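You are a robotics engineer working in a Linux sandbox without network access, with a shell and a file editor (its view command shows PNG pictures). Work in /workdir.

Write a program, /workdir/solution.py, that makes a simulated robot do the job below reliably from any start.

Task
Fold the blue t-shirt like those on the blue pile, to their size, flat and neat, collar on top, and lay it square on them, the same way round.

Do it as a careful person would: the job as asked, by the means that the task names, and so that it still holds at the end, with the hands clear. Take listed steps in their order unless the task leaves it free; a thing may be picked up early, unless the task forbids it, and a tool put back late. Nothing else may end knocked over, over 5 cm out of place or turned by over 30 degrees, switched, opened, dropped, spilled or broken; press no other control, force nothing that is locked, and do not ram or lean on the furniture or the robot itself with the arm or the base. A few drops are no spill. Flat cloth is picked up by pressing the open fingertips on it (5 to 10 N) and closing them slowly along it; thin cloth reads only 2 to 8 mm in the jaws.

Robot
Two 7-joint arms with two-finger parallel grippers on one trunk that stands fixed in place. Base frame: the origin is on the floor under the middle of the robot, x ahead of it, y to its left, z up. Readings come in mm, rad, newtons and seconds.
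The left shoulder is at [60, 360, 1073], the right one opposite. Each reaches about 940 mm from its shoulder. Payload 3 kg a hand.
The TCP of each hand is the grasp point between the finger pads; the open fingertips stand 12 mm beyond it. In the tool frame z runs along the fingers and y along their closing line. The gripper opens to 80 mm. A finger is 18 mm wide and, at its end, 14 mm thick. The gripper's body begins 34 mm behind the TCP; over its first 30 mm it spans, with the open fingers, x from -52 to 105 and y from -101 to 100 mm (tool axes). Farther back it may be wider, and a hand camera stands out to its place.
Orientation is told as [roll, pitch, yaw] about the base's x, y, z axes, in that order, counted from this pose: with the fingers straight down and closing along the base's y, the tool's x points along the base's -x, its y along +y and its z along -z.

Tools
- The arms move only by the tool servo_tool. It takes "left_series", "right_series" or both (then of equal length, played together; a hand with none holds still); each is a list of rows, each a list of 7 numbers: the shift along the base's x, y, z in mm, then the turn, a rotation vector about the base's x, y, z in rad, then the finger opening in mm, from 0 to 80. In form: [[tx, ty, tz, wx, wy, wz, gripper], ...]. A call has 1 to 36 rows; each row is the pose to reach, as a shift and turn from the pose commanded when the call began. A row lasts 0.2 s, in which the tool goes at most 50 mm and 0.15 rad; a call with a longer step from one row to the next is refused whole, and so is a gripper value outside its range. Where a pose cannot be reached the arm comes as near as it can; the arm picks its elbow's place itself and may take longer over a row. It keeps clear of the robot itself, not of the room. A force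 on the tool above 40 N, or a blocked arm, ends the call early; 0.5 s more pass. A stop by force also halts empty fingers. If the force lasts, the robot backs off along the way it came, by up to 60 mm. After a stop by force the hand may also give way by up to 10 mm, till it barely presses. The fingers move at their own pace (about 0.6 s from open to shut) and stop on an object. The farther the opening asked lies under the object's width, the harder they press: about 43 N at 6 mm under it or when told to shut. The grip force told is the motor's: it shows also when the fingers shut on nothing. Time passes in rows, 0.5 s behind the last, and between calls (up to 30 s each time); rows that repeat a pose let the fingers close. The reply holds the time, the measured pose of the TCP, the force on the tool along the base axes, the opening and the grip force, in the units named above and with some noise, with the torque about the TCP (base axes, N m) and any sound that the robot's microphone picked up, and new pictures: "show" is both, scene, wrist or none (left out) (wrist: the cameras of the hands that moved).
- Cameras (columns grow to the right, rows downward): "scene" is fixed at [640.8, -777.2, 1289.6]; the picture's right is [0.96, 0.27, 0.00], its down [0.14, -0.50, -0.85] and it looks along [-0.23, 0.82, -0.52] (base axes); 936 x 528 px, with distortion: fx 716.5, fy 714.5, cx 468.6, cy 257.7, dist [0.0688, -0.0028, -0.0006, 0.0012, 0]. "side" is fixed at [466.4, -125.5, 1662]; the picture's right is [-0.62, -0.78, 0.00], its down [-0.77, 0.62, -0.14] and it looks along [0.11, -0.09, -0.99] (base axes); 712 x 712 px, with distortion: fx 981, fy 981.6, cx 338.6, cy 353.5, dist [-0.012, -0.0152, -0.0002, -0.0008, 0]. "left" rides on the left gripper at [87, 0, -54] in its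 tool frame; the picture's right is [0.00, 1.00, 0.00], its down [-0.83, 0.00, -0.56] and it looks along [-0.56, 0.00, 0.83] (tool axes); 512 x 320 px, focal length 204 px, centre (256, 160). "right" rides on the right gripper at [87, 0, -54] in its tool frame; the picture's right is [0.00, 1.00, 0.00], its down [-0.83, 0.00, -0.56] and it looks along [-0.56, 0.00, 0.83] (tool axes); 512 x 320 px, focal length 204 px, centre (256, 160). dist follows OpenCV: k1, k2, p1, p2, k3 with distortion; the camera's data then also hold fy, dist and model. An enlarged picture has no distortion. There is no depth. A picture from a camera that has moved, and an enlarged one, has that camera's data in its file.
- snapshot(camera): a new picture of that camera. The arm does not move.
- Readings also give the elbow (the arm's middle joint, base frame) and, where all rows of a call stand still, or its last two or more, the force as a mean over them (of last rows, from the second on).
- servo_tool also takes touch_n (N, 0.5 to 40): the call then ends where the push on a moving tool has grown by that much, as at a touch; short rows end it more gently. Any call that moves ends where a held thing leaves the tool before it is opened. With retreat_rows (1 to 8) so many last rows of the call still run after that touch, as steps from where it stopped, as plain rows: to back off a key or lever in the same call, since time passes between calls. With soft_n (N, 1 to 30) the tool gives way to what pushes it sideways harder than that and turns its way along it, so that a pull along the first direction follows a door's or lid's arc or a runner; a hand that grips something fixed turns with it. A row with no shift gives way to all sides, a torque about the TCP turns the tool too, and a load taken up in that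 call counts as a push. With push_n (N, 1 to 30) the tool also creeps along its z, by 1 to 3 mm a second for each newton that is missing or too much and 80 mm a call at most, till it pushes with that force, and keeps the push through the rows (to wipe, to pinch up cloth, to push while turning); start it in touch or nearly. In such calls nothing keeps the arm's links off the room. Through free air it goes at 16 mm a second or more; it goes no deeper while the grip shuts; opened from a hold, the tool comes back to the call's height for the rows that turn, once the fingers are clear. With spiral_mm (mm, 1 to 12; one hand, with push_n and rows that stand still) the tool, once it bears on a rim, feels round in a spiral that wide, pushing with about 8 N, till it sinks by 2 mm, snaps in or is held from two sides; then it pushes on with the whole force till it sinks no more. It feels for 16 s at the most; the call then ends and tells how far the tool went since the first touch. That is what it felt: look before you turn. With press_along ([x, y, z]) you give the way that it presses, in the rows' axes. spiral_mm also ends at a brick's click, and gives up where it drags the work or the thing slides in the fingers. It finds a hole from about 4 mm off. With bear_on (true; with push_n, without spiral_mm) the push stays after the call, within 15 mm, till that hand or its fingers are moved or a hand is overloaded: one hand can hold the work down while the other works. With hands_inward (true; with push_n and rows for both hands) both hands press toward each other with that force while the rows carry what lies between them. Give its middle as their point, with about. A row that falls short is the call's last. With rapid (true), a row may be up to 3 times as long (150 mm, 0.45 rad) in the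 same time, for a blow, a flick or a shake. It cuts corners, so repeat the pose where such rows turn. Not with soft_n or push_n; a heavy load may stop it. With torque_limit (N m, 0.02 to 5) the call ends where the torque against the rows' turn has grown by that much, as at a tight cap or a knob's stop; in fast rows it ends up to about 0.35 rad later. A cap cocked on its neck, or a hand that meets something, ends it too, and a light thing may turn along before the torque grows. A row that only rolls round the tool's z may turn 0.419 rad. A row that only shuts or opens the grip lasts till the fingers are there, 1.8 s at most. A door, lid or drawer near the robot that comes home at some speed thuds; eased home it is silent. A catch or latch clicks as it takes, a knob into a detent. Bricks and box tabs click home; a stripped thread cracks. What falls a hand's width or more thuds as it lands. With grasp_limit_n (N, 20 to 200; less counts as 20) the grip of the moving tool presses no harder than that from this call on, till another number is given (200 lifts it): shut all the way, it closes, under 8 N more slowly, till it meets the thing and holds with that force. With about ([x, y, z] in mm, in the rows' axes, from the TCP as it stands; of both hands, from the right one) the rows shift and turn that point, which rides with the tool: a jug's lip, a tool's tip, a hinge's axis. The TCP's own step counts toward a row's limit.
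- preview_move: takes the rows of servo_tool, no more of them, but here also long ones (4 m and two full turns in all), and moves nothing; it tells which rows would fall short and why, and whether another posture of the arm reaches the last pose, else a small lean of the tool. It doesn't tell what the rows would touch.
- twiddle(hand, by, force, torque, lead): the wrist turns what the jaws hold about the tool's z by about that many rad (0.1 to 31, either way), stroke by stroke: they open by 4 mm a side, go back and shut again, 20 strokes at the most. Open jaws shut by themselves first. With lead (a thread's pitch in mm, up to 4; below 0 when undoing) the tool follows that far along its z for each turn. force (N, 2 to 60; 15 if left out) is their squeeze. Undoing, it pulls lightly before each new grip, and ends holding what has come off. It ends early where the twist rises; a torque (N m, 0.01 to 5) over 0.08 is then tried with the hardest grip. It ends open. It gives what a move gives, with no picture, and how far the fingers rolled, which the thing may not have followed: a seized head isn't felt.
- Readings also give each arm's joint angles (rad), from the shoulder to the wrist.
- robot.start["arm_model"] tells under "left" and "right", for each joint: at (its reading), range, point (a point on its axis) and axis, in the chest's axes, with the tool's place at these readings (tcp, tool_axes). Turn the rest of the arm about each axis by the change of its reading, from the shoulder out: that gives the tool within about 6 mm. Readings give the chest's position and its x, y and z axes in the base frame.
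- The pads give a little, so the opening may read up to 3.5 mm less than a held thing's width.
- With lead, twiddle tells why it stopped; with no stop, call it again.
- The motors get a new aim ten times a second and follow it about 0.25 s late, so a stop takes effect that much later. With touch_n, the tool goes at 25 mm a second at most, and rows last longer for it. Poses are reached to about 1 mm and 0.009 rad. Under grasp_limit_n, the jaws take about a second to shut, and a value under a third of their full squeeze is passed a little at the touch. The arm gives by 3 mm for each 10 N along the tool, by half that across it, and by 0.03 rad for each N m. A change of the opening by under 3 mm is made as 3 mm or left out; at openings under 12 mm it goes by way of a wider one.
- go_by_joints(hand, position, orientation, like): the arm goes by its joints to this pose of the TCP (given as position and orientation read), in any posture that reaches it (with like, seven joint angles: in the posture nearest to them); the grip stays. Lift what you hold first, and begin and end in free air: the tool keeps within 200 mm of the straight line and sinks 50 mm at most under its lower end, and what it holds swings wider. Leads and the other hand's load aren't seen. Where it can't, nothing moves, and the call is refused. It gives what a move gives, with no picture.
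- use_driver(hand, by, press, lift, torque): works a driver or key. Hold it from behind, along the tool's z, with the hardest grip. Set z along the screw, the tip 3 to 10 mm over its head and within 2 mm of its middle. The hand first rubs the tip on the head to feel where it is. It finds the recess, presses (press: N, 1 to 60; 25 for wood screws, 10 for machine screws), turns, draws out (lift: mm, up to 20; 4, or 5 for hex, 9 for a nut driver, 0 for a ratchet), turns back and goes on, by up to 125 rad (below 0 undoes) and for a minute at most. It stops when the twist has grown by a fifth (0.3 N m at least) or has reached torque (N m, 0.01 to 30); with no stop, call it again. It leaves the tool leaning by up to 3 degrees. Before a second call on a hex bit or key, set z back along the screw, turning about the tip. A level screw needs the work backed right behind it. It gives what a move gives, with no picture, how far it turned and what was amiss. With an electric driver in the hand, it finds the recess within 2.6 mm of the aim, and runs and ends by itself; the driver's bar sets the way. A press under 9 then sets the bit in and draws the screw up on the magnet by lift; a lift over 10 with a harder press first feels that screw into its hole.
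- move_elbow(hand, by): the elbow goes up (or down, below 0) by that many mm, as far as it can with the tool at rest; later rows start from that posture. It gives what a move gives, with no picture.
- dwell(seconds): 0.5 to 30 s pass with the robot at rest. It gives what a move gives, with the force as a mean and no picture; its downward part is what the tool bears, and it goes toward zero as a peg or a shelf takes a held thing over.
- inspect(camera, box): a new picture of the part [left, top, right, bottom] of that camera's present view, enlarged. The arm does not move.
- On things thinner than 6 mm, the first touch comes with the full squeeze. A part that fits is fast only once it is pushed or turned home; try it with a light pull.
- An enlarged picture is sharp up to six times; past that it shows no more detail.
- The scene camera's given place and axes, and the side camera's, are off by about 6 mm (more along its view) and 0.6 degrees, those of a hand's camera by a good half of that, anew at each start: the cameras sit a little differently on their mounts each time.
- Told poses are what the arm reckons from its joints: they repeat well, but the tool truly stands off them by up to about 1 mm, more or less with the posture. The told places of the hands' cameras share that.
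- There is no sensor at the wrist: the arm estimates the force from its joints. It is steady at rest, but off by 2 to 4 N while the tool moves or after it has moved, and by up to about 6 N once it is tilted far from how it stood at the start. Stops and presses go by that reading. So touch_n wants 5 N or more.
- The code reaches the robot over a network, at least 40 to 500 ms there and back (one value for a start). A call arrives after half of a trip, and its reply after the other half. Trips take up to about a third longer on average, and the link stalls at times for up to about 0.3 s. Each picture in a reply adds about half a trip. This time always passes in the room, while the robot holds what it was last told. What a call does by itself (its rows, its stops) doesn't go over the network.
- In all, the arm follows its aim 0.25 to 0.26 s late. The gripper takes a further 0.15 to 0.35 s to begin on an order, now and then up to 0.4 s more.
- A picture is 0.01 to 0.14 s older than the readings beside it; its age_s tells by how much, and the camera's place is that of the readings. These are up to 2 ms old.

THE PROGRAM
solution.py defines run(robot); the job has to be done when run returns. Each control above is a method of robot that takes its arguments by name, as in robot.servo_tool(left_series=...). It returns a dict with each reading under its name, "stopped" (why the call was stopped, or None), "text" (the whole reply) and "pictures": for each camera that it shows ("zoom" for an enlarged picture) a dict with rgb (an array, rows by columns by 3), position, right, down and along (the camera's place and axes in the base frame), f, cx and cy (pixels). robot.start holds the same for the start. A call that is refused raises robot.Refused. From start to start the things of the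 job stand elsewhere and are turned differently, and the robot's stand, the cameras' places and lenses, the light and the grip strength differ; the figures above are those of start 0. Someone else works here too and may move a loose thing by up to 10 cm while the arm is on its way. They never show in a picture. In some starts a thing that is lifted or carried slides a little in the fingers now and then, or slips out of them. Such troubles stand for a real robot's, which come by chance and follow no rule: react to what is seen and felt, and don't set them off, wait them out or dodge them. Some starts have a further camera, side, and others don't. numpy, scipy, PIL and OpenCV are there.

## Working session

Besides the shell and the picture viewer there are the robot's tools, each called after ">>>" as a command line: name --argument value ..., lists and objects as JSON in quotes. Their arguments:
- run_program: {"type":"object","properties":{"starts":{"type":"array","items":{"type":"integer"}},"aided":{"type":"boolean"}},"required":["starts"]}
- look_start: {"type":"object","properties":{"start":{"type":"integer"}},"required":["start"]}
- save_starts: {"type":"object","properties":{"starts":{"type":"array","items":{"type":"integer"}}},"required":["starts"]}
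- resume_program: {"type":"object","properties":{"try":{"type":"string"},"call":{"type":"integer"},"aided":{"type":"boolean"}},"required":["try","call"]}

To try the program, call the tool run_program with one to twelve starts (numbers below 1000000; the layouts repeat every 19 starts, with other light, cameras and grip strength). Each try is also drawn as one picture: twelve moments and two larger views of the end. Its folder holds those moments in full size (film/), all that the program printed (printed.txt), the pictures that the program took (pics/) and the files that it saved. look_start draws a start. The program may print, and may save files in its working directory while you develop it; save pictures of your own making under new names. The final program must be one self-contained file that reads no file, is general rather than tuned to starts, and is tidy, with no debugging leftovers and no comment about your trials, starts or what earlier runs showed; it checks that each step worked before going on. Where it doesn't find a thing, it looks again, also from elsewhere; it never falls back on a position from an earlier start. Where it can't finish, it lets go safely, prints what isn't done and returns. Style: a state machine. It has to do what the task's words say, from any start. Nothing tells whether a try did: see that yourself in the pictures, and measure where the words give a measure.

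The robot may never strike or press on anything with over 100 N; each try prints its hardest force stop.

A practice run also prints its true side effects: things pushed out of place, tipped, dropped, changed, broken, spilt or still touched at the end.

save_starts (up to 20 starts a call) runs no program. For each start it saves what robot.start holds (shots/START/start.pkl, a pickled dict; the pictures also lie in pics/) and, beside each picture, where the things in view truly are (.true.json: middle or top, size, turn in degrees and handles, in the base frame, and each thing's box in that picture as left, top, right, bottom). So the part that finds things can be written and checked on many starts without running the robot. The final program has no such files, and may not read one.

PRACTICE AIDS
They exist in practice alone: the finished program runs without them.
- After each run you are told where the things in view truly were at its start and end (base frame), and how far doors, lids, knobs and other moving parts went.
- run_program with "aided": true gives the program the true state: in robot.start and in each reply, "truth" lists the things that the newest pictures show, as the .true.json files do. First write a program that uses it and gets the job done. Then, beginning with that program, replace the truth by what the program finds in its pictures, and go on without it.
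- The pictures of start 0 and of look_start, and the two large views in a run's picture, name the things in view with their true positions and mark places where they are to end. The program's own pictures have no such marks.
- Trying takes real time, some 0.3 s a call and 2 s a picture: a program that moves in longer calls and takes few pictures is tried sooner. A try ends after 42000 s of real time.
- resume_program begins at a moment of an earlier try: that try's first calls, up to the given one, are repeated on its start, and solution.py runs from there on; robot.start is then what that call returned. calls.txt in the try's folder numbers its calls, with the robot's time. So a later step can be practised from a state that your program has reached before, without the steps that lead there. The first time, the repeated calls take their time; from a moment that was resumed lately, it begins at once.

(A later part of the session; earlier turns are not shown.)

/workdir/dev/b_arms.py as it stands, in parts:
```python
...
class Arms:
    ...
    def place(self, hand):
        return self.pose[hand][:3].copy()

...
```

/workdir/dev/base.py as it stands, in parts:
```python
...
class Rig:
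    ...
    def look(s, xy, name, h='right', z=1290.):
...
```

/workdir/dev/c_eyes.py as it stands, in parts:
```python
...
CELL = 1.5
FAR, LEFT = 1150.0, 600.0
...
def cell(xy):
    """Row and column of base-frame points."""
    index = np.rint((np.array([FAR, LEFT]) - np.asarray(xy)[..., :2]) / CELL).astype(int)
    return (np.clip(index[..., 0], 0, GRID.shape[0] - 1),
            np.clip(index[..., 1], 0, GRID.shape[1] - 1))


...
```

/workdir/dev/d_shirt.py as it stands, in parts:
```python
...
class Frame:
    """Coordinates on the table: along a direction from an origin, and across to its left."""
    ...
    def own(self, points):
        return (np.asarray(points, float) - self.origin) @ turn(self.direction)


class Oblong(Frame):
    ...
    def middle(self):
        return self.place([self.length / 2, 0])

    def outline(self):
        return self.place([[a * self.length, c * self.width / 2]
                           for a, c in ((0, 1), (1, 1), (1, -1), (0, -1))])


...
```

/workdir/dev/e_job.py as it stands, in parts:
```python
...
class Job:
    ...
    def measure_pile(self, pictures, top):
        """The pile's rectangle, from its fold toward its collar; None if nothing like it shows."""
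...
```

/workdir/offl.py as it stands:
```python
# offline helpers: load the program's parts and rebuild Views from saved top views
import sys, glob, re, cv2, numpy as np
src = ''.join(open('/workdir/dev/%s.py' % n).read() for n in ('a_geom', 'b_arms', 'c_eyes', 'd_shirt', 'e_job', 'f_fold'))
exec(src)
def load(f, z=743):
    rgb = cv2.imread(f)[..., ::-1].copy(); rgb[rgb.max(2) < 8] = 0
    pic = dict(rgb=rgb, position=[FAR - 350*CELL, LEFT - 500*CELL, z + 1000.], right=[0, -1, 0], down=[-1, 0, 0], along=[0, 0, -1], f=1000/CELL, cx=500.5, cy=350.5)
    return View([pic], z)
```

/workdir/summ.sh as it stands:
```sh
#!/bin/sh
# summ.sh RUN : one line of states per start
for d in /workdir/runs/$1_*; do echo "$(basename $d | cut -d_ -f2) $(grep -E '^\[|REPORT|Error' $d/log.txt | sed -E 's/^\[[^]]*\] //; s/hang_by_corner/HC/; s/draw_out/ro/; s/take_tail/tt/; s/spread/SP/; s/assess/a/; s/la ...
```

View /workdir/v/a.jpg

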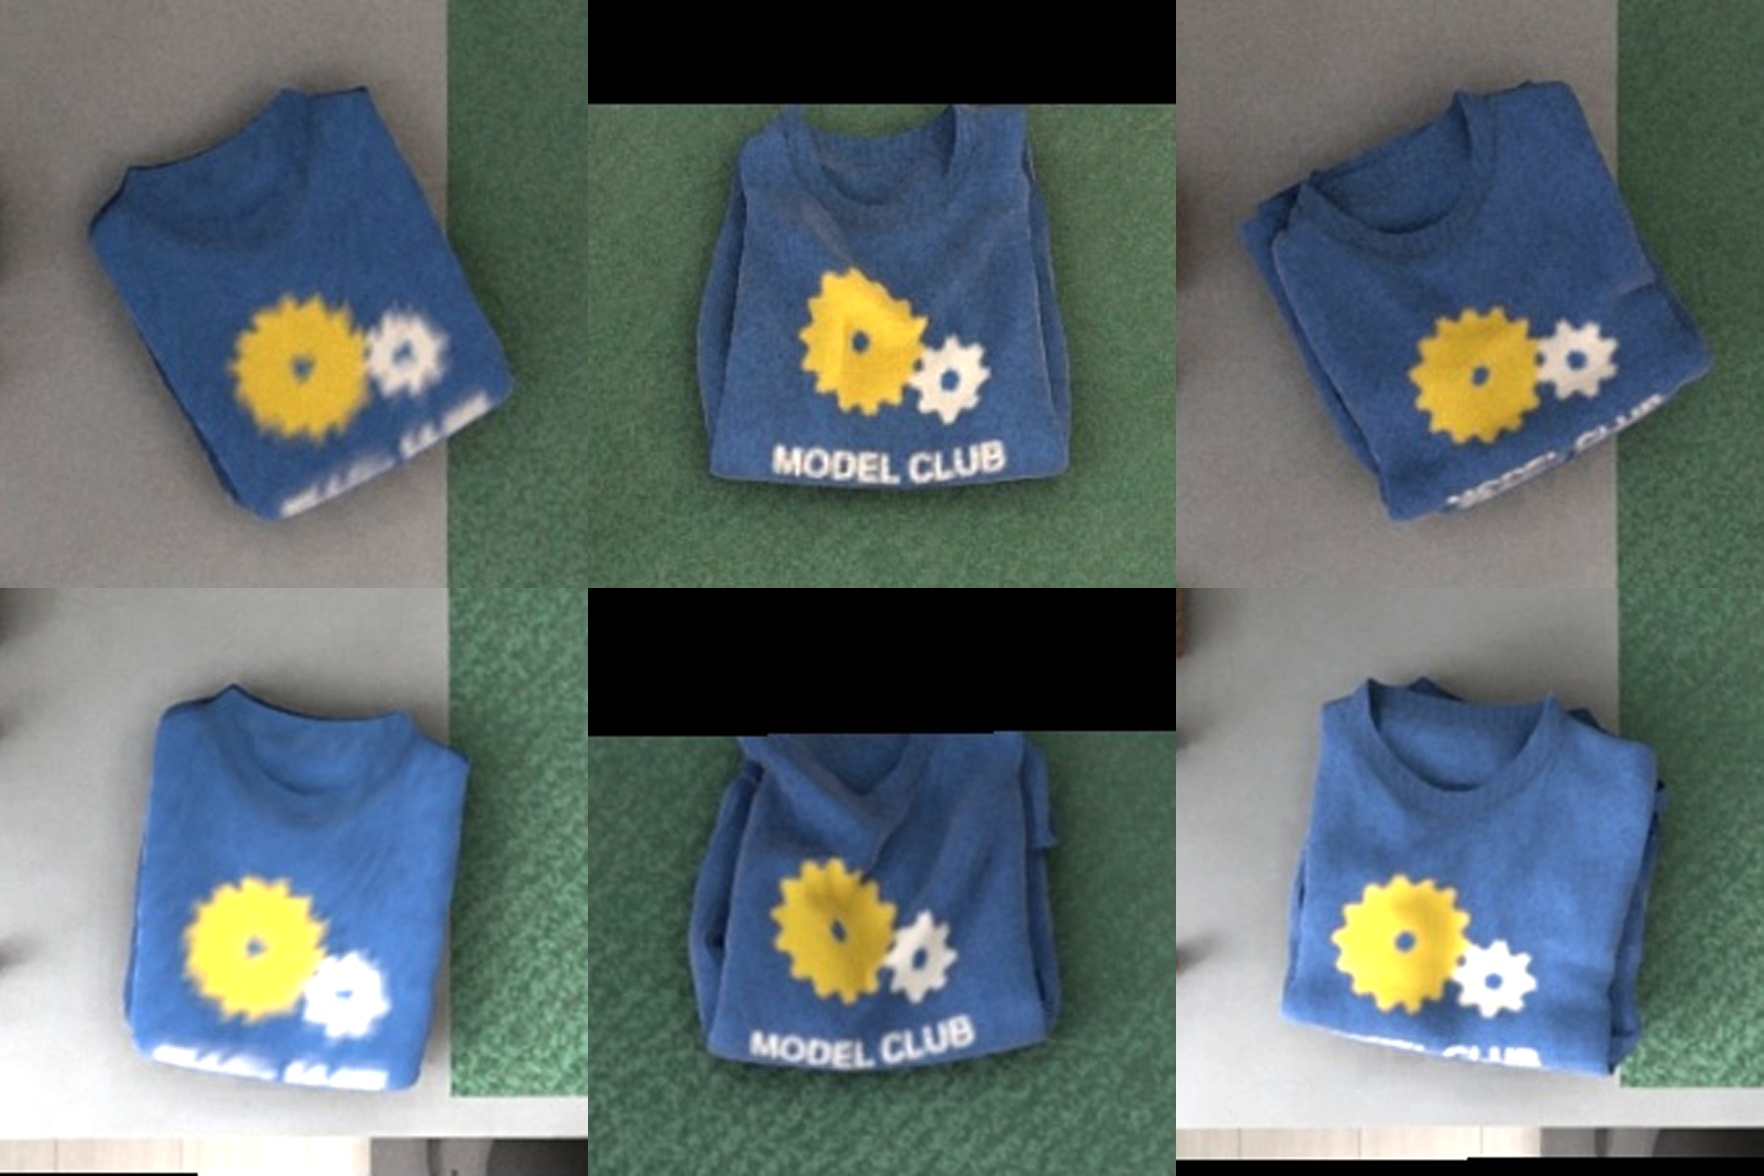

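```bash
cd /workdir
./summ.sh 016 4; S=480 H=440 python3 tops.py 320 6 runs/016_start40/top_0[3-9]*.jpg runs/016_start40/top_1*.jpg runs/016_start56/top_0[3-9]*.jpg runs/016_start56/top_1*.jpg
```

```text
start38   a HC ro tt ro tt SP a HC ro tt ro tt SP a HEM a FS FH a SP a SP a HC ro tt SP a REPORT Not done: the shirt could not be SP, folded and laid on the pile.  [3968/531 #175]
start39   a HC ro tt ro tt SP recover a HC ro tt ro tt SP a SP a SP a HC ro tt ro tt SP a SP a SP a REPORT Not done: the shirt could not be SP, folded and laid on the pile.  [3942/516 #184]
   !! #59 stopped in row 4 (right hand): the held thing left the tool; the commanded pose is now the measured one
start40   a HC ro tt ro tt SP recover a HC ro tt ro tt SP a SP a HEM a SIDE a HEM a HEM a SP  [4174/529 #158]
   !! #50 stopped in row 4 (left hand): the held thing left the tool; the commanded pose is now the measured one
start41   a HC ro recover a HC ro tt ro tt SP a SP a HEM a FS FH a SP a HC ro tt ro tt SP a REPORT Not done: the shirt could not be SP, folded and laid on the pile.  [3813/507 #163]
   !! #27 stopped in row 4 (right hand): the held thing left the tool; the commanded pose is now the measured one
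   !! #115 left hand out of reach, approached as far as the arm can: row 5 (row 5: the arm would meet the other arm; short by 14.0 mm and 0.0 rad)
start43   a HC ro tt ro tt SP a SP a HEM a HEM a FS FH a SP a HC ro tt ro tt SP a HEM a SIDE a REPORT Not done: the shirt could not be SP, folded and laid on the pile.  [4026/555 #191]
start44   a HC ro tt ro tt SP a HEM a FS FH a SP a HC ro tt ro tt SP a SP a HEM a HEM  [4039/567 #171]
start47   a HC ro tt ro tt SP a HEM a HEM a HEM a HEM a SP a SP a HC ro tt ro tt SP a SP a HEM a REPORT Not done: the shirt could not be SP, folded and laid on the pile.  [3887/526 #189]
start48   a HC ro tt ro tt SP a SP a SP a HEM a HC ro tt SP a SP a HEM a SP a HC ro tt ro tt SP  [4188/550 #181]
   !! #124 stopped in row 8 (right hand): the force on the tool passed its limit at 40 N (the readings are from after the stop); the commanded pose is now the measured on
start50   a HC ro tt ro tt SP a SP a HEM a SP a HC ro tt SP a SP a HEM a FS FH a SP a HC ro tt ro tt SP  [4062/559 #201]
   !! #207 stopped in row 3 (left hand): the held thing left the tool; the commanded pose is now the measured one
start52   a HC ro tt ro tt SP a SP a HEM a FS FH a SP a HC ro tt ro tt SP a HEM a SIDE a REPORT Not done: the shirt could not be SP, folded and laid on the pile.  [3771/504 #179]
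   !! #103 stopped in row 4 (left hand): the arm was blocked (arm near the other arm); the commanded pose is now the measured one
   !! #104 stopped in row 1 (left hand): the arm was blocked (arm near the other arm); the commanded pose is now the measured one
start54   a HC ro tt ro tt SP a SP a HEM a FS FH a SP a HC ro tt ro tt SP a HEM a SP a REPORT Not done: the shirt could not be SP, folded and laid on the pile.  [3961/543 #180]
   !! #107 left hand out of reach, approached as far as the arm can: row 23 (row 23: the arm would meet the other arm; short by 15.0 mm and 0.017 rad)
start56   a HC ro tt ro tt SP a HC ro tt ro tt SP a SP a HEM a SIDE a HEM a HEM a SP a HC ro tt SP a REPORT Not done: the shirt could not be SP, folded and laid on the pile.  [4145/551 #187]
   !! #173 stopped in row 5 (right hand): the force on the tool passed its limit at 40 N (the readings are from after the stop); the commanded pose is now the measured on
```

View /workdir/v/a.jpg

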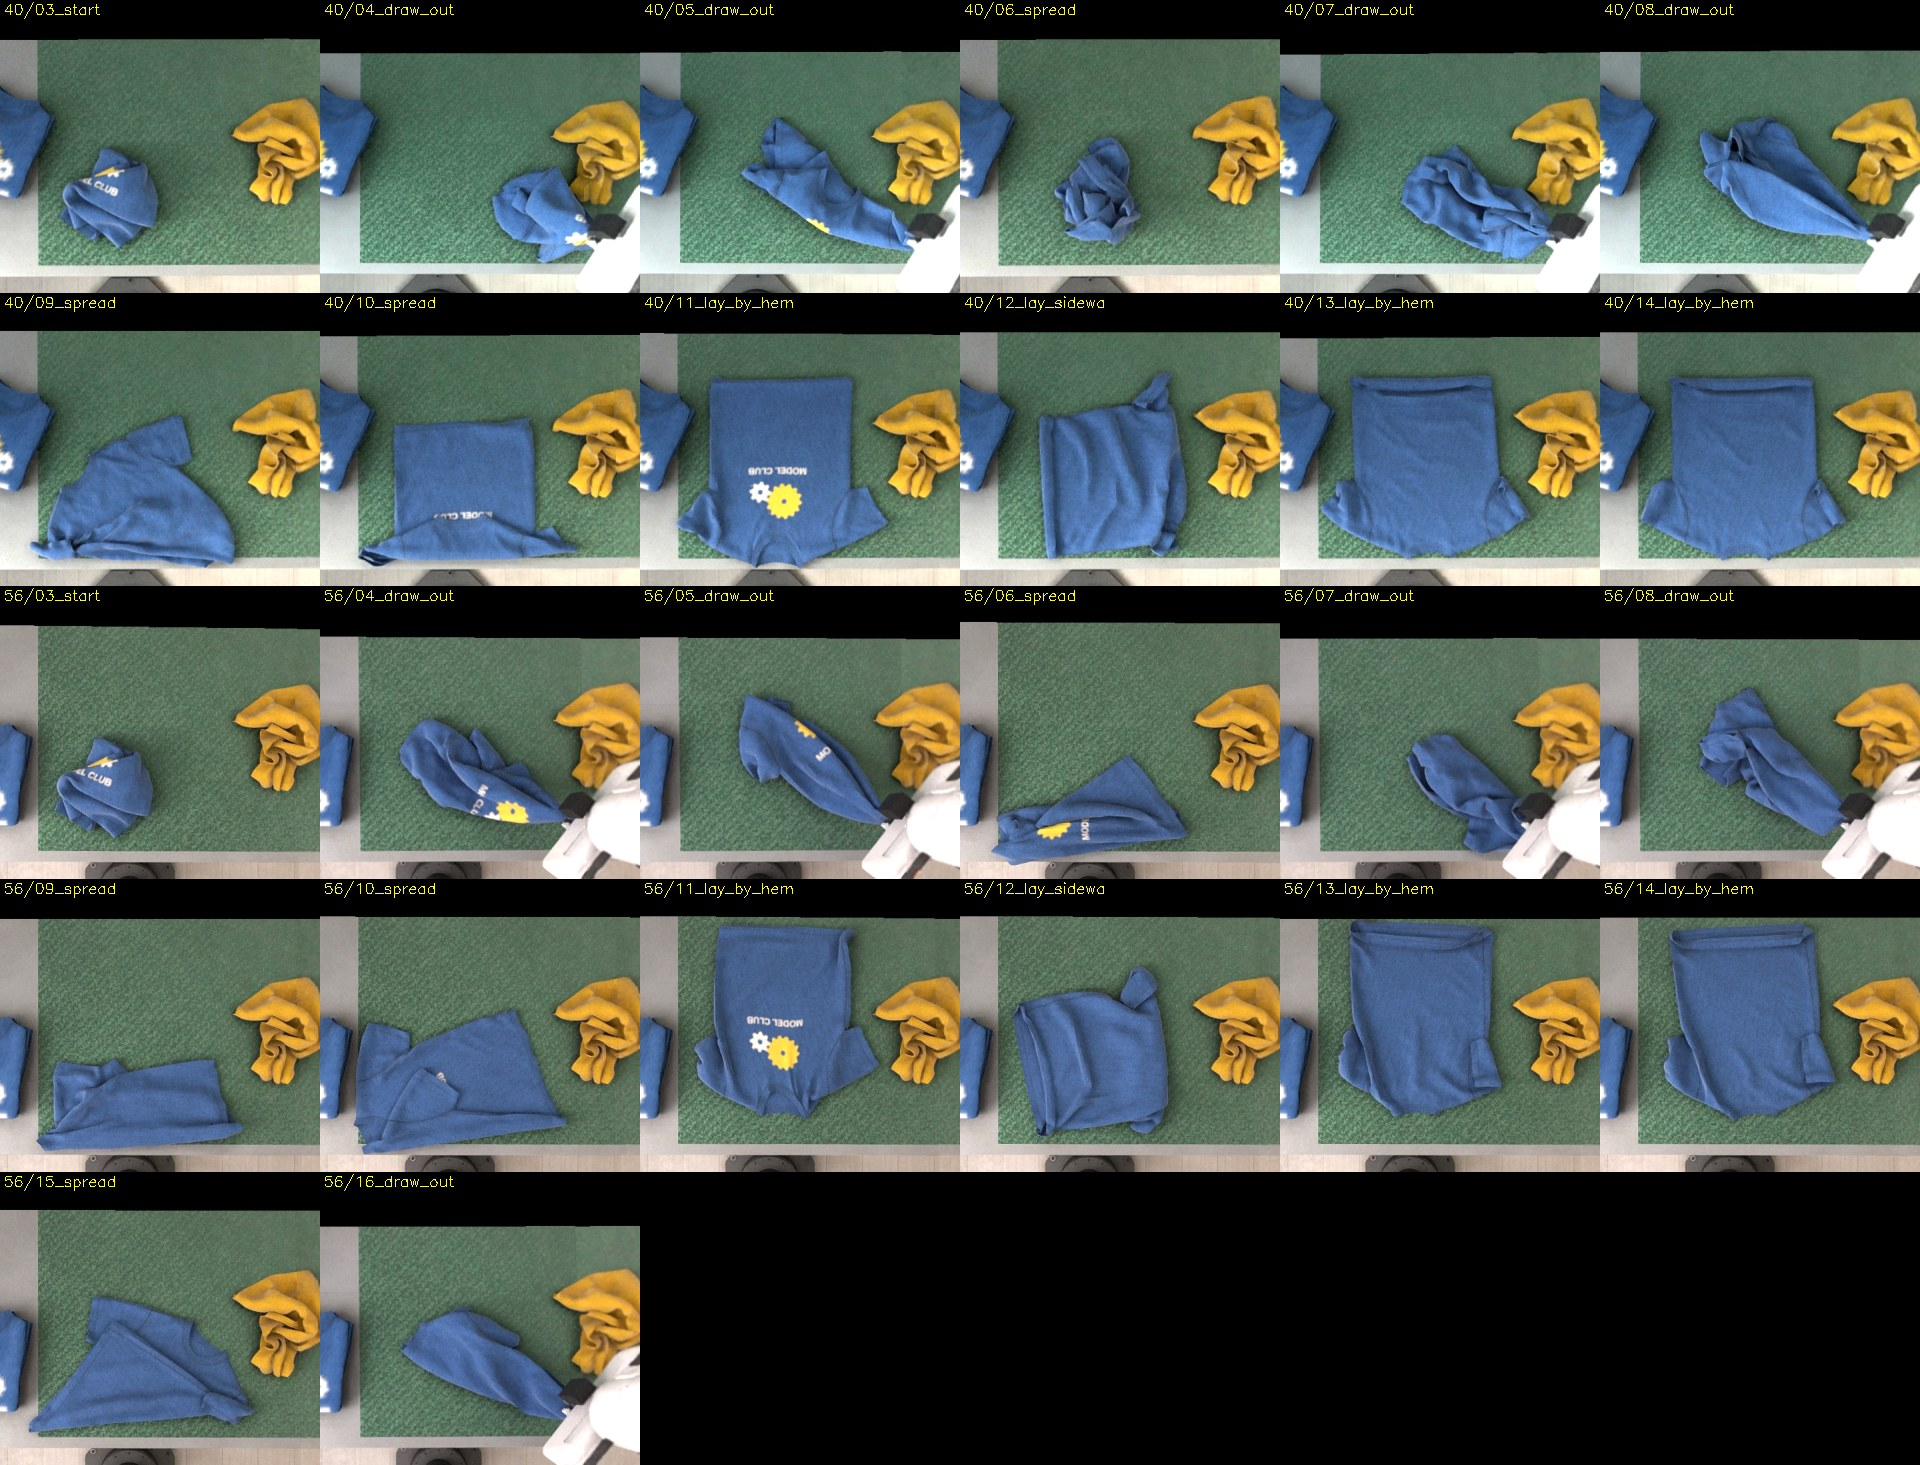

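```bash
cd /workdir; grep -B12 -A4 '40 N' runs/016_start48/log.txt | cut -c1-230; echo; grep -B8 -A4 '40 N' runs/016_start56/log.txt | cut -c1-230; for s in 39 40 41 50; do echo == $s; grep -B4 -A2 'left the tool' runs/016_start$s/log.txt | cut -c1-200; done
```

```text
   pinch {'r': ([514, 22, 756], 4.4, [-0.9, 0.0, -0.0], 0.1)}
   spot [530, -366] 1.10
[2530/319 #104] take_tail
   look 10 area 51 gear [636, -216] ([[692, 4, 742], [599, -187, 741], [533, -371, 843], [741, -88, 741], [566, -240, 742]], 0.33, 871.0)
[2584/323 #108] spread
   pinch {'l': ([679, 10, 756], 8.5, [-2.1, -0.0, -0.0], 0.4)}
   spot [468, -177] 0.00
   spot [468, -177] 0.00
[2935/352 #115] assess
   let go {'r': ([490, -402, 764], 4.1), 'l': ([490, 48, 764], 5.1)}
   look 11 area 79 gear [516, -189] ([[486, 48, 741], [668, -140, 741], [483, -404, 749], [685, -34, 742], [614, -282, 742]], 0.53, 767.0)
[3009/363 #120] spread
   !! #124 stopped in row 8 (right hand): the force on the tool passed its limit at 40 N (the readings are from after the stop); the commanded pose is now the measured one
   pinch {'l': ([665, -40, 755], 3.4, [-2.1, -0.0, -0.0], 0.3), 'r': ([464, -404, 752], 3.4, [1.1, 0.0, 0.0], 0.1)}
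   spot [468, -177] 0.00
   spot [468, -177] 0.00
[3257/394 #128] assess

   pinch {'l': ([769, 89, 755], 3.2, [-2.3, -0.0, -0.0], 0.3), 'r': ([464, -235, 757], 8.3, [0.8, -0.1, -0.1], -0.2)}
   spot [352, -51] 0.10
   spot [352, -51] 0.10
[3774/492 #164] assess
   let go {'l': ([330, 173, 764], 3.1), 'r': ([374, -275, 772], 4.8)}
   look 15 area 89 gear None ([[339, 197, 754], [551, 25, 755], [344, -268, 743], [621, 46, 749], [525, -196, 742]], 0.6, 768.0)
[3796/498 #169] hang_by_corner
[3796/498 #169] draw_out
   !! #173 stopped in row 5 (right hand): the force on the tool passed its limit at 40 N (the readings are from after the stop); the commanded pose is now the measured one
   pinch {'r': ([341, 180, 752], 14.8, [1.7, -0.0, 0.0], -0.0)}
   spot [384, -230] 0.90
[3897/518 #175] take_tail
   elbow left [ 0.9 -0.5  0.1  2.4 -0.5  1.  -1.9]
== 39
   look 5 area 52 gear [683, -227] ([[505, -351, 849], [465, -370, 811], [592, -107, 741], [590, -97, 741], [740, -121, 742]], 0.34, 878.0)
[769/122 #53] spread
   pinch {'l': ([756, -126, 757], 3.4, [-3.2, 0.6, -0.0], 0.1)}
   spot [457, -166] 0.00
   !! #59 stopped in row 4 (right hand): the held thing left the tool; the commanded pose is now the measured one
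   spot [457, -166] 0.00
[990/142 #59] recover
== 40
   look 5 area 46 gear None ([[726, -25, 742], [662, -147, 758], [489, -263, 857], [614, 31, 741], [595, -183, 759]], 0.31, 873.0)
[979/116 #44] spread
   pinch {'l': ([616, 12, 755], 8.4, [-1.5, 0.0, -0.0], 0.1)}
   spot [426, -62] 0.00
   !! #50 stopped in row 4 (left hand): the held thing left the tool; the commanded pose is now the measured one
   spot [426, -62] 0.00
[1345/145 #50] recover
== 41
[31/43 #22] hang_by_corner
[31/43 #22] draw_out
   pinch {'r': ([542, -165, 761], 7.0, [-1.0, 0.0, -0.0], 0.3)}
   spot [426, -440] 0.90
   !! #27 stopped in row 4 (right hand): the held thing left the tool; the commanded pose is now the measured one
[201/67 #27] recover
   let go {'r': ([541, -166, 884], 0.0)}
== 50
   look 18 area 62 gear None ([[703, -165, 753], [638, -58, 741], [735, -75, 741], [579, -429, 861], [720, -288, 747]], 0.38, 871.0)
[4062/559 #201] spread
   pinch {'l': ([723, -51, 758], 7.8, [-2.3, -0.0, -0.0], 0.7)}
   spot [510, -166] 0.10
   !! #207 stopped in row 3 (left hand): the held thing left the tool; the commanded pose is now the measured one
   spot [510, -166] 0.10
   let go {'l': ([714, 86, 1234], 0.0), 'r': ([760, -375, 1236], 4.6)}
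```

```bash
cd /workdir; S=480 H=440 python3 tops.py 320 6 runs/016_start48/top_0[5-9]*.jpg runs/016_start48/top_1[0-4]*.jpg runs/016_start47/top_0[6-9]*.jpg runs/016_start47/top_10*.jpg runs/016_start50/top_0[6-9]*.jpg runs/016_start50/top_1[2-4]*.jpg runs/016_start54/top_0[6-9]*.jpg runs/016_start54/top_1[45]*.jpg
```

```text
(no output)
```

View /workdir/v/a.jpg

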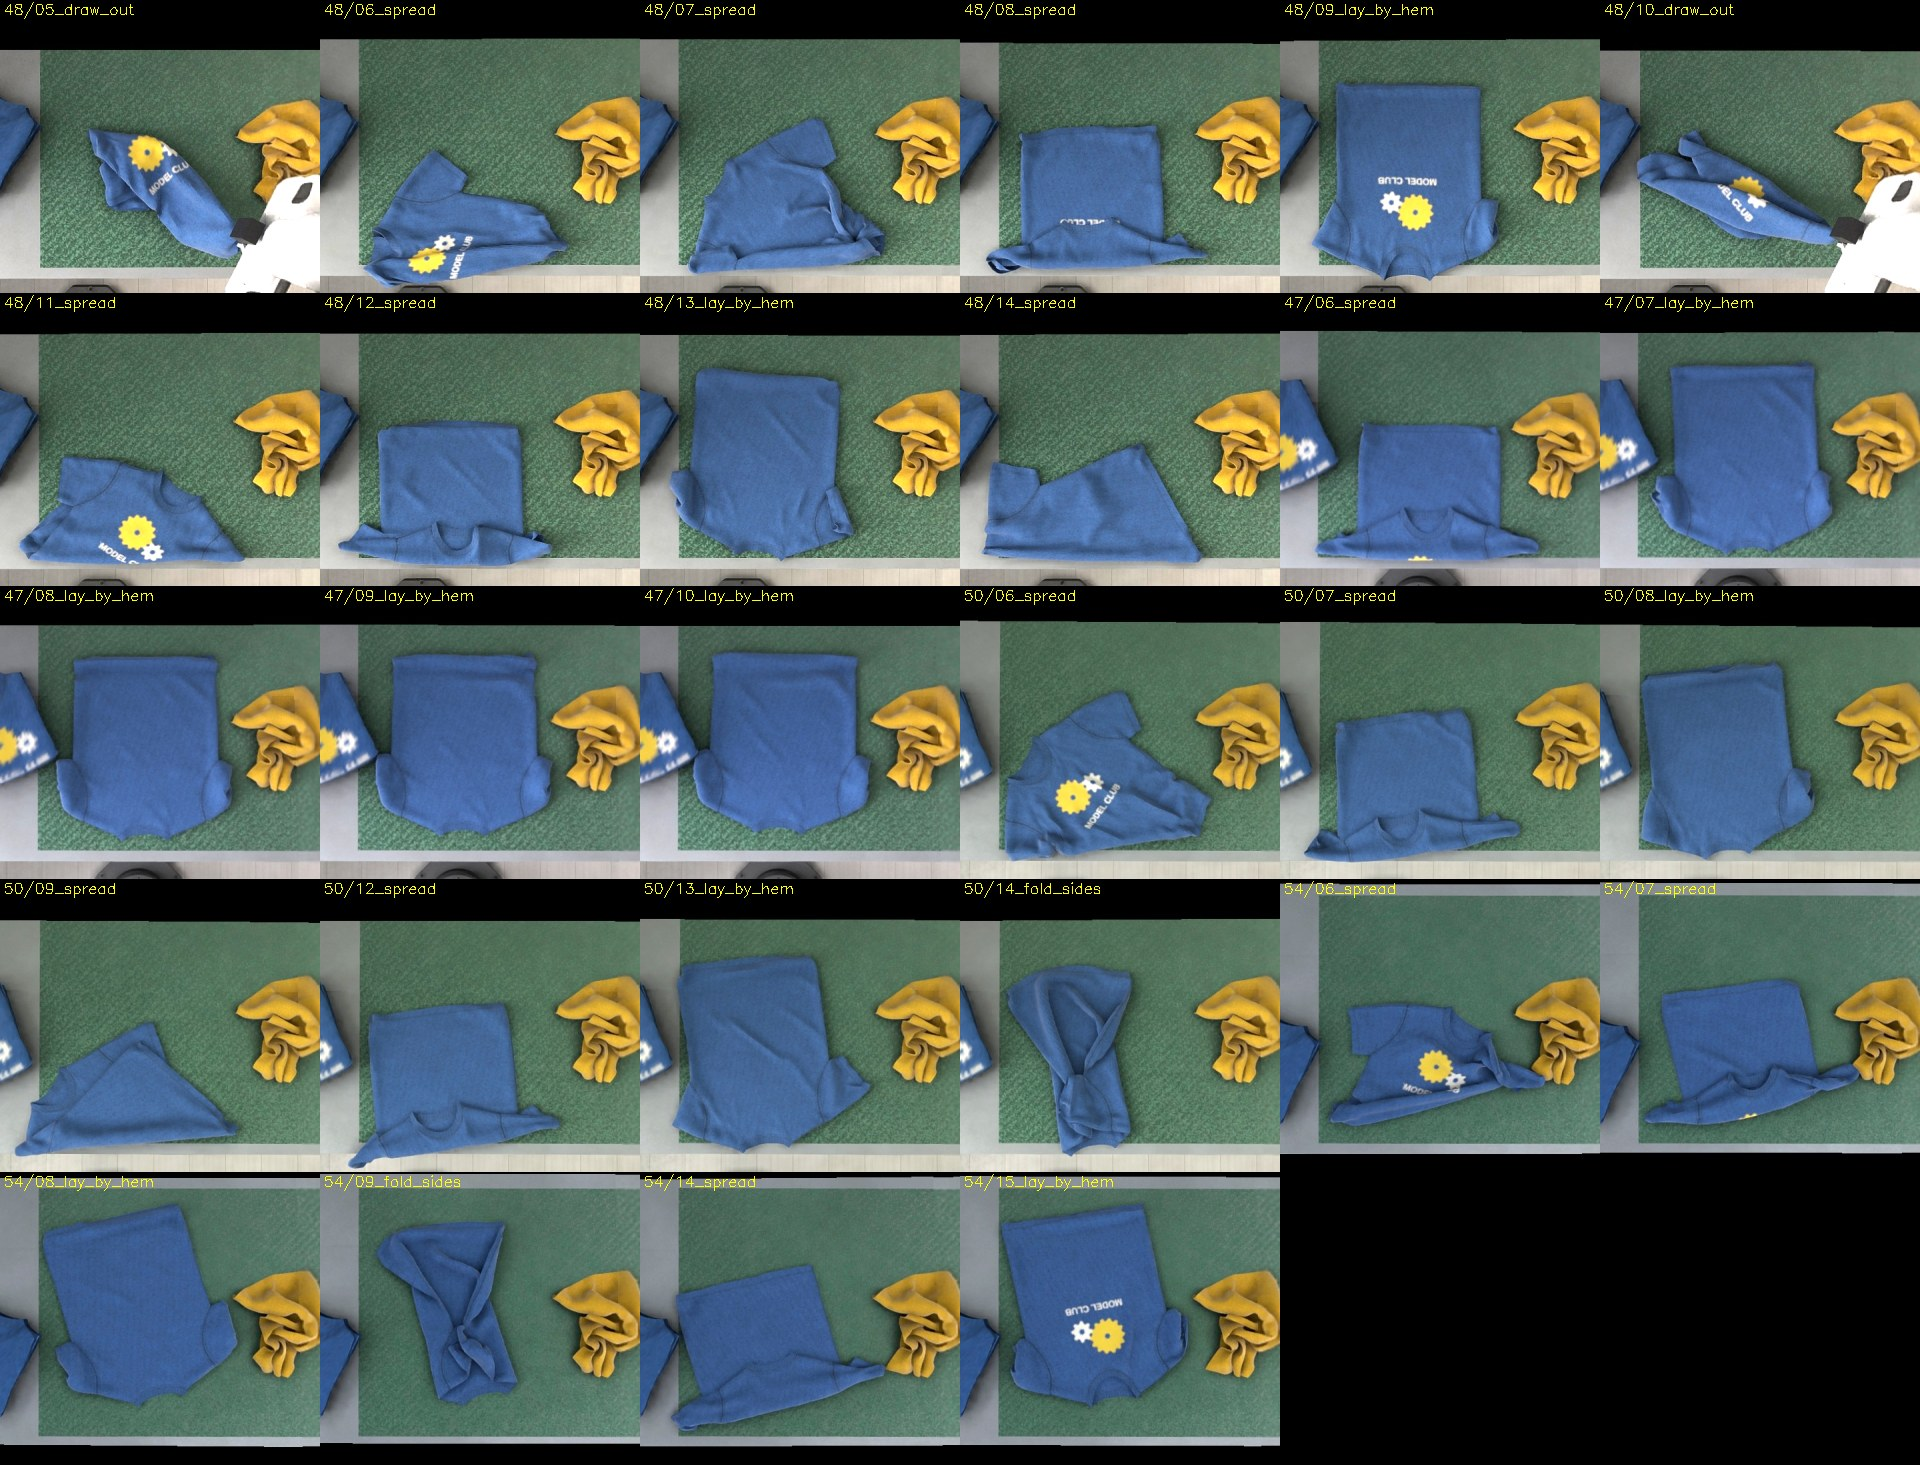

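```bash
cd /workdir
cat > /tmp/t.py <<'E'
exec(open('/workdir/offl.py').read())
import json
class J(Job):
    def __init__(s): pass
_V=View; out=[]
for f in sorted(glob.glob('runs/016_start*/top_02_start.jpg')):
    n=int(re.search(r'start(\d+)/',f).group(1))%19
    T=[t for g in glob.glob('shots/%d/pics/*.true.json'%n) for t in json.load(open(g)) if t['name']=='folded blue t-shirt']
    v=load(f,771); View=lambda p,z: v
    p=J().measure_pile(None,779); View=_V
    im=v.rgb[...,::-1].copy(); K=3; i,j=cell(p.middle()); R=100
    im=cv2.resize(im[i-R:i+R,j-R:j+R],None,fx=K,fy=K,interpolation=cv2.INTER_CUBIC)
    def px(P): return (((np.array([FAR,LEFT])-P)/CELL-[i-R,j-R]+.5)*K)[:,::-1].astype(int)
    cv2.polylines(im,[px(p.outline())],True,(0,0,255),1)
    if T:
        t=max(T,key=lambda t:t['centre'][2]); F=Frame(t['centre'][:2],np.radians(t['yaw']+90))
        cv2.polylines(im,[px(F.place([[114.5,94.5],[114.5,-94.5],[-114.5,-94.5],[-114.5,94.5]]))],True,(0,255,0),1)
        lo=min(T,key=lambda t:t['centre'][2])
        print(n, F.own([p.origin,p.place([p.length,0])]).round().tolist(), round(p.width), 'dir %.1f'%np.degrees(p.direction-F.direction), 'lower', F.own(lo['centre'][:2]).round(), lo['yaw']-t['yaw'])
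    out.append(im)
cv2.imwrite('v/a.jpg',np.vstack([np.hstack(out[:3]),np.hstack(out[3:6])]))
E
python3 /tmp/t.py
```

```text
Traceback (most recent call last):
  File "/tmp/t.py", line 8, in <module>
    T=[t for g in glob.glob('shots/%d/pics/*.true.json'%n) for t in json.load(open(g)) if t['name']=='folded blue t-shirt']
                                                                                          ~^^^^^^^^
TypeError: string indices must be integers, not 'str'
```

View /workdir/v/a.jpg

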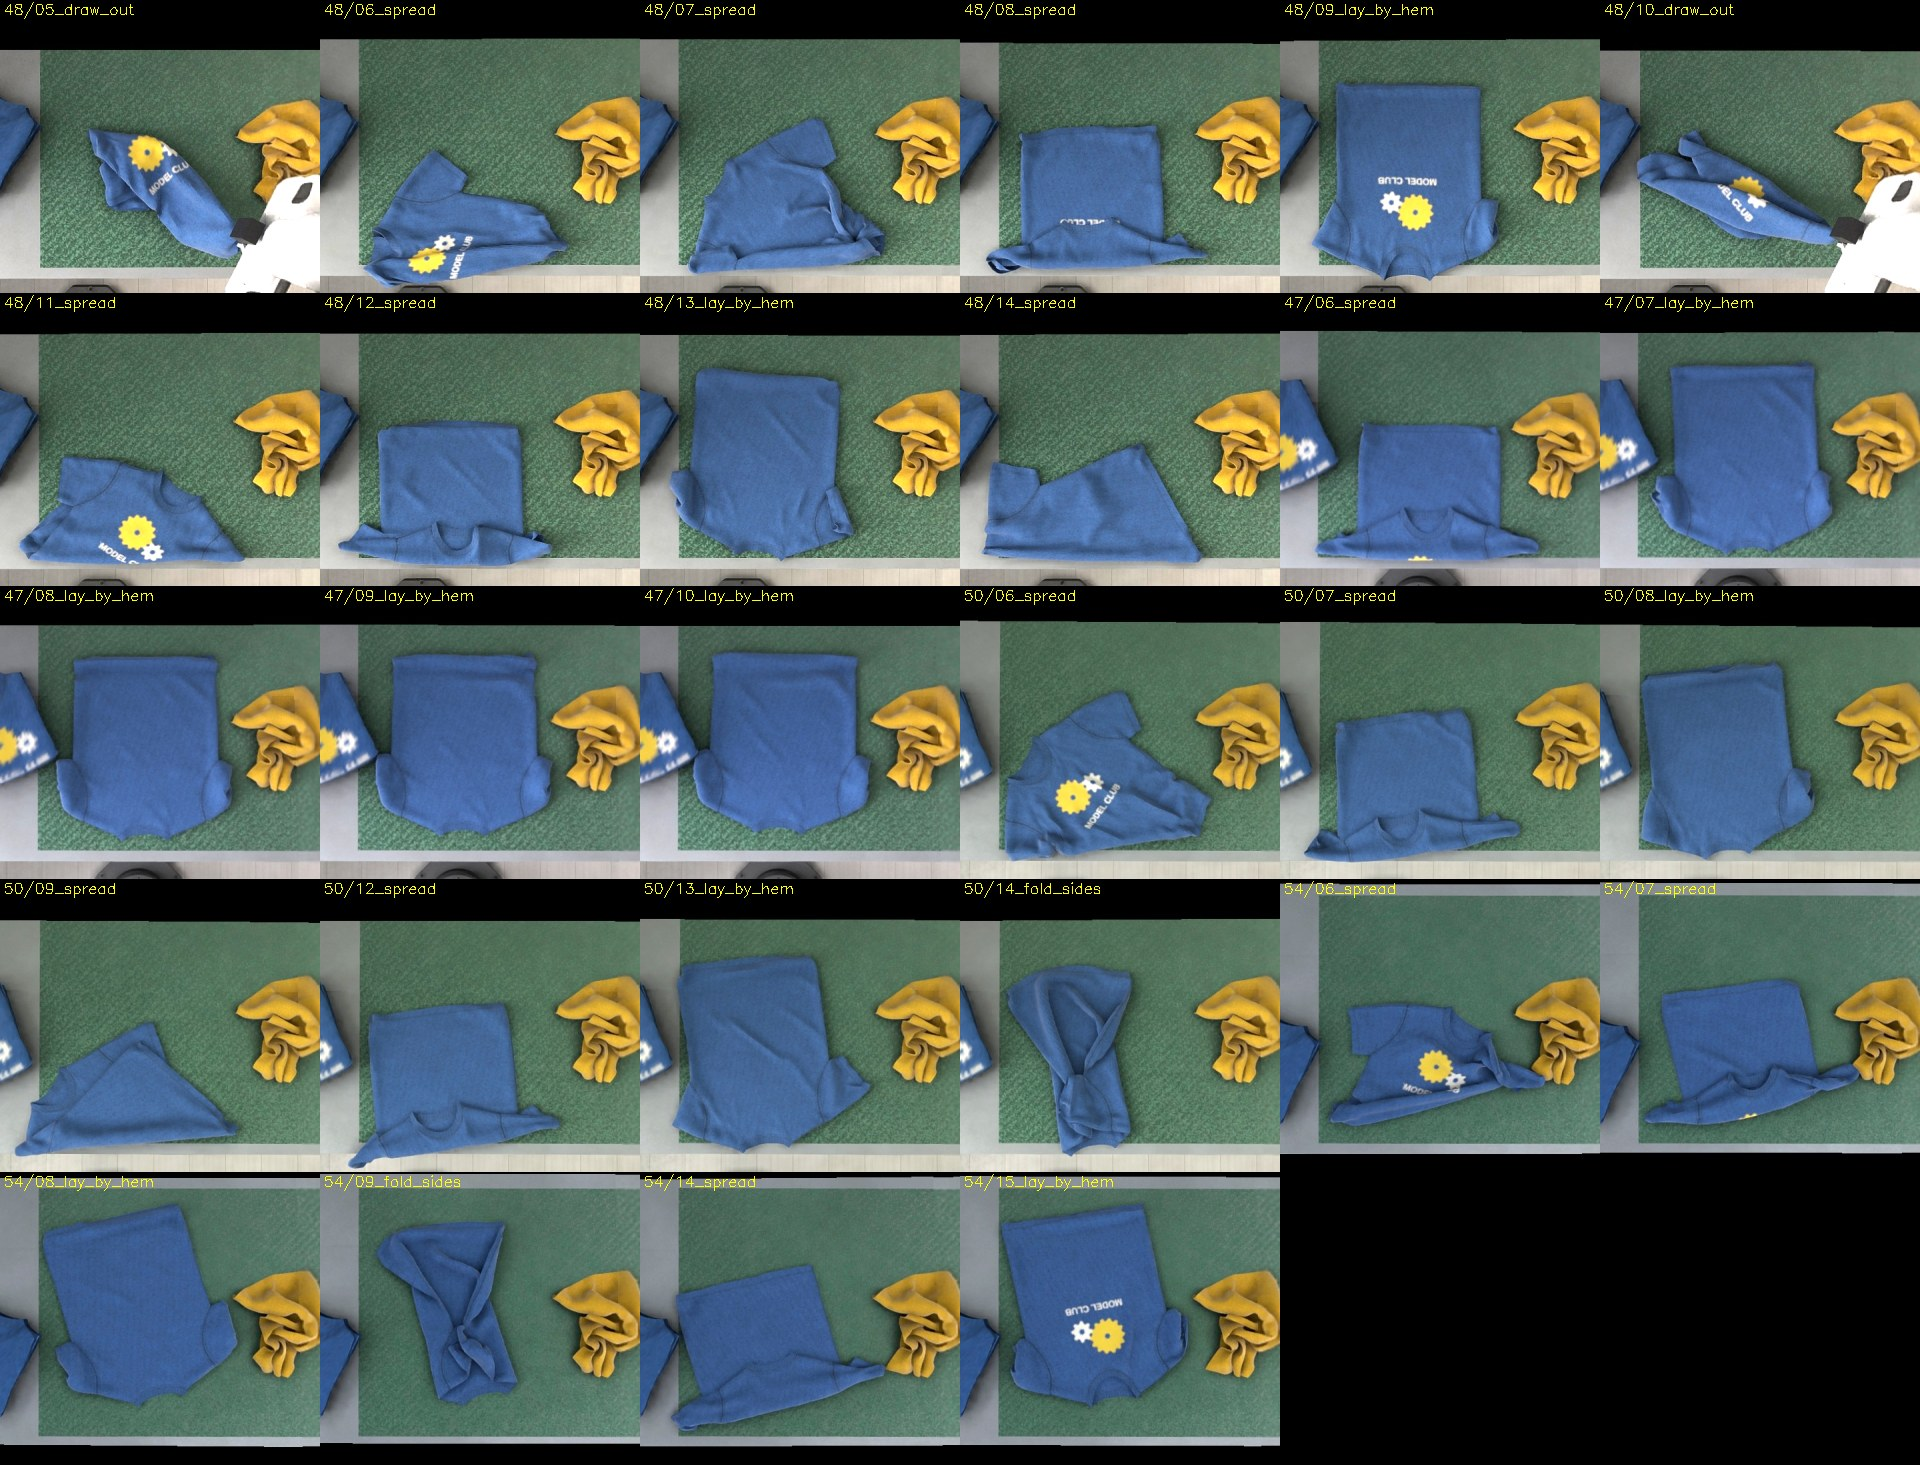

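```bash
cd /workdir; sed -i "s/for t in json.load(open(g)) if/for t in json.load(open(g))['things'] if/" /tmp/t.py; python3 /tmp/t.py
```

```text
0 [[-102.0, -2.0], [109.0, -2.0]] 179 dir 0.1 lower [10.  5.] -3.0
1 [[-105.0, 1.0], [108.0, 1.0]] 181 dir 0.2 lower [13.  8.] -2.0
2 [[-101.0, 2.0], [107.0, 2.0]] 177 dir -0.2 lower [7. 7.] -3.0
3 [[-101.0, 3.0], [110.0, 0.0]] 178 dir -0.7 lower [10.  3.] -3.0
5 [[-104.0, 3.0], [110.0, 4.0]] 180 dir 0.1 lower [7. 6.] -3.0
6 [[-98.0, 4.0], [117.0, 4.0]] 181 dir -0.2 lower [8. 2.] -2.0
9 [[-101.0, -2.0], [108.0, -4.0]] 177 dir -0.5 lower [9. 1.] -3.0
10 [[-107.0, -4.0], [107.0, -3.0]] 180 dir 0.2 lower [6. 8.] -2.0
12 [[-101.0, 5.0], [111.0, 3.0]] 180 dir -0.5 lower [9. 2.] -3.0
14 [[-99.0, 1.0], [115.0, 0.0]] 180 dir -0.2 lower [10. -3.] -3.0
16 [[-105.0, -3.0], [112.0, -4.0]] 184 dir -0.4 lower [8. 7.] -3.0
18 [[-98.0, -0.0], [113.0, 0.0]] 178 dir 0.2 lower [10. -1.] -3.0
```

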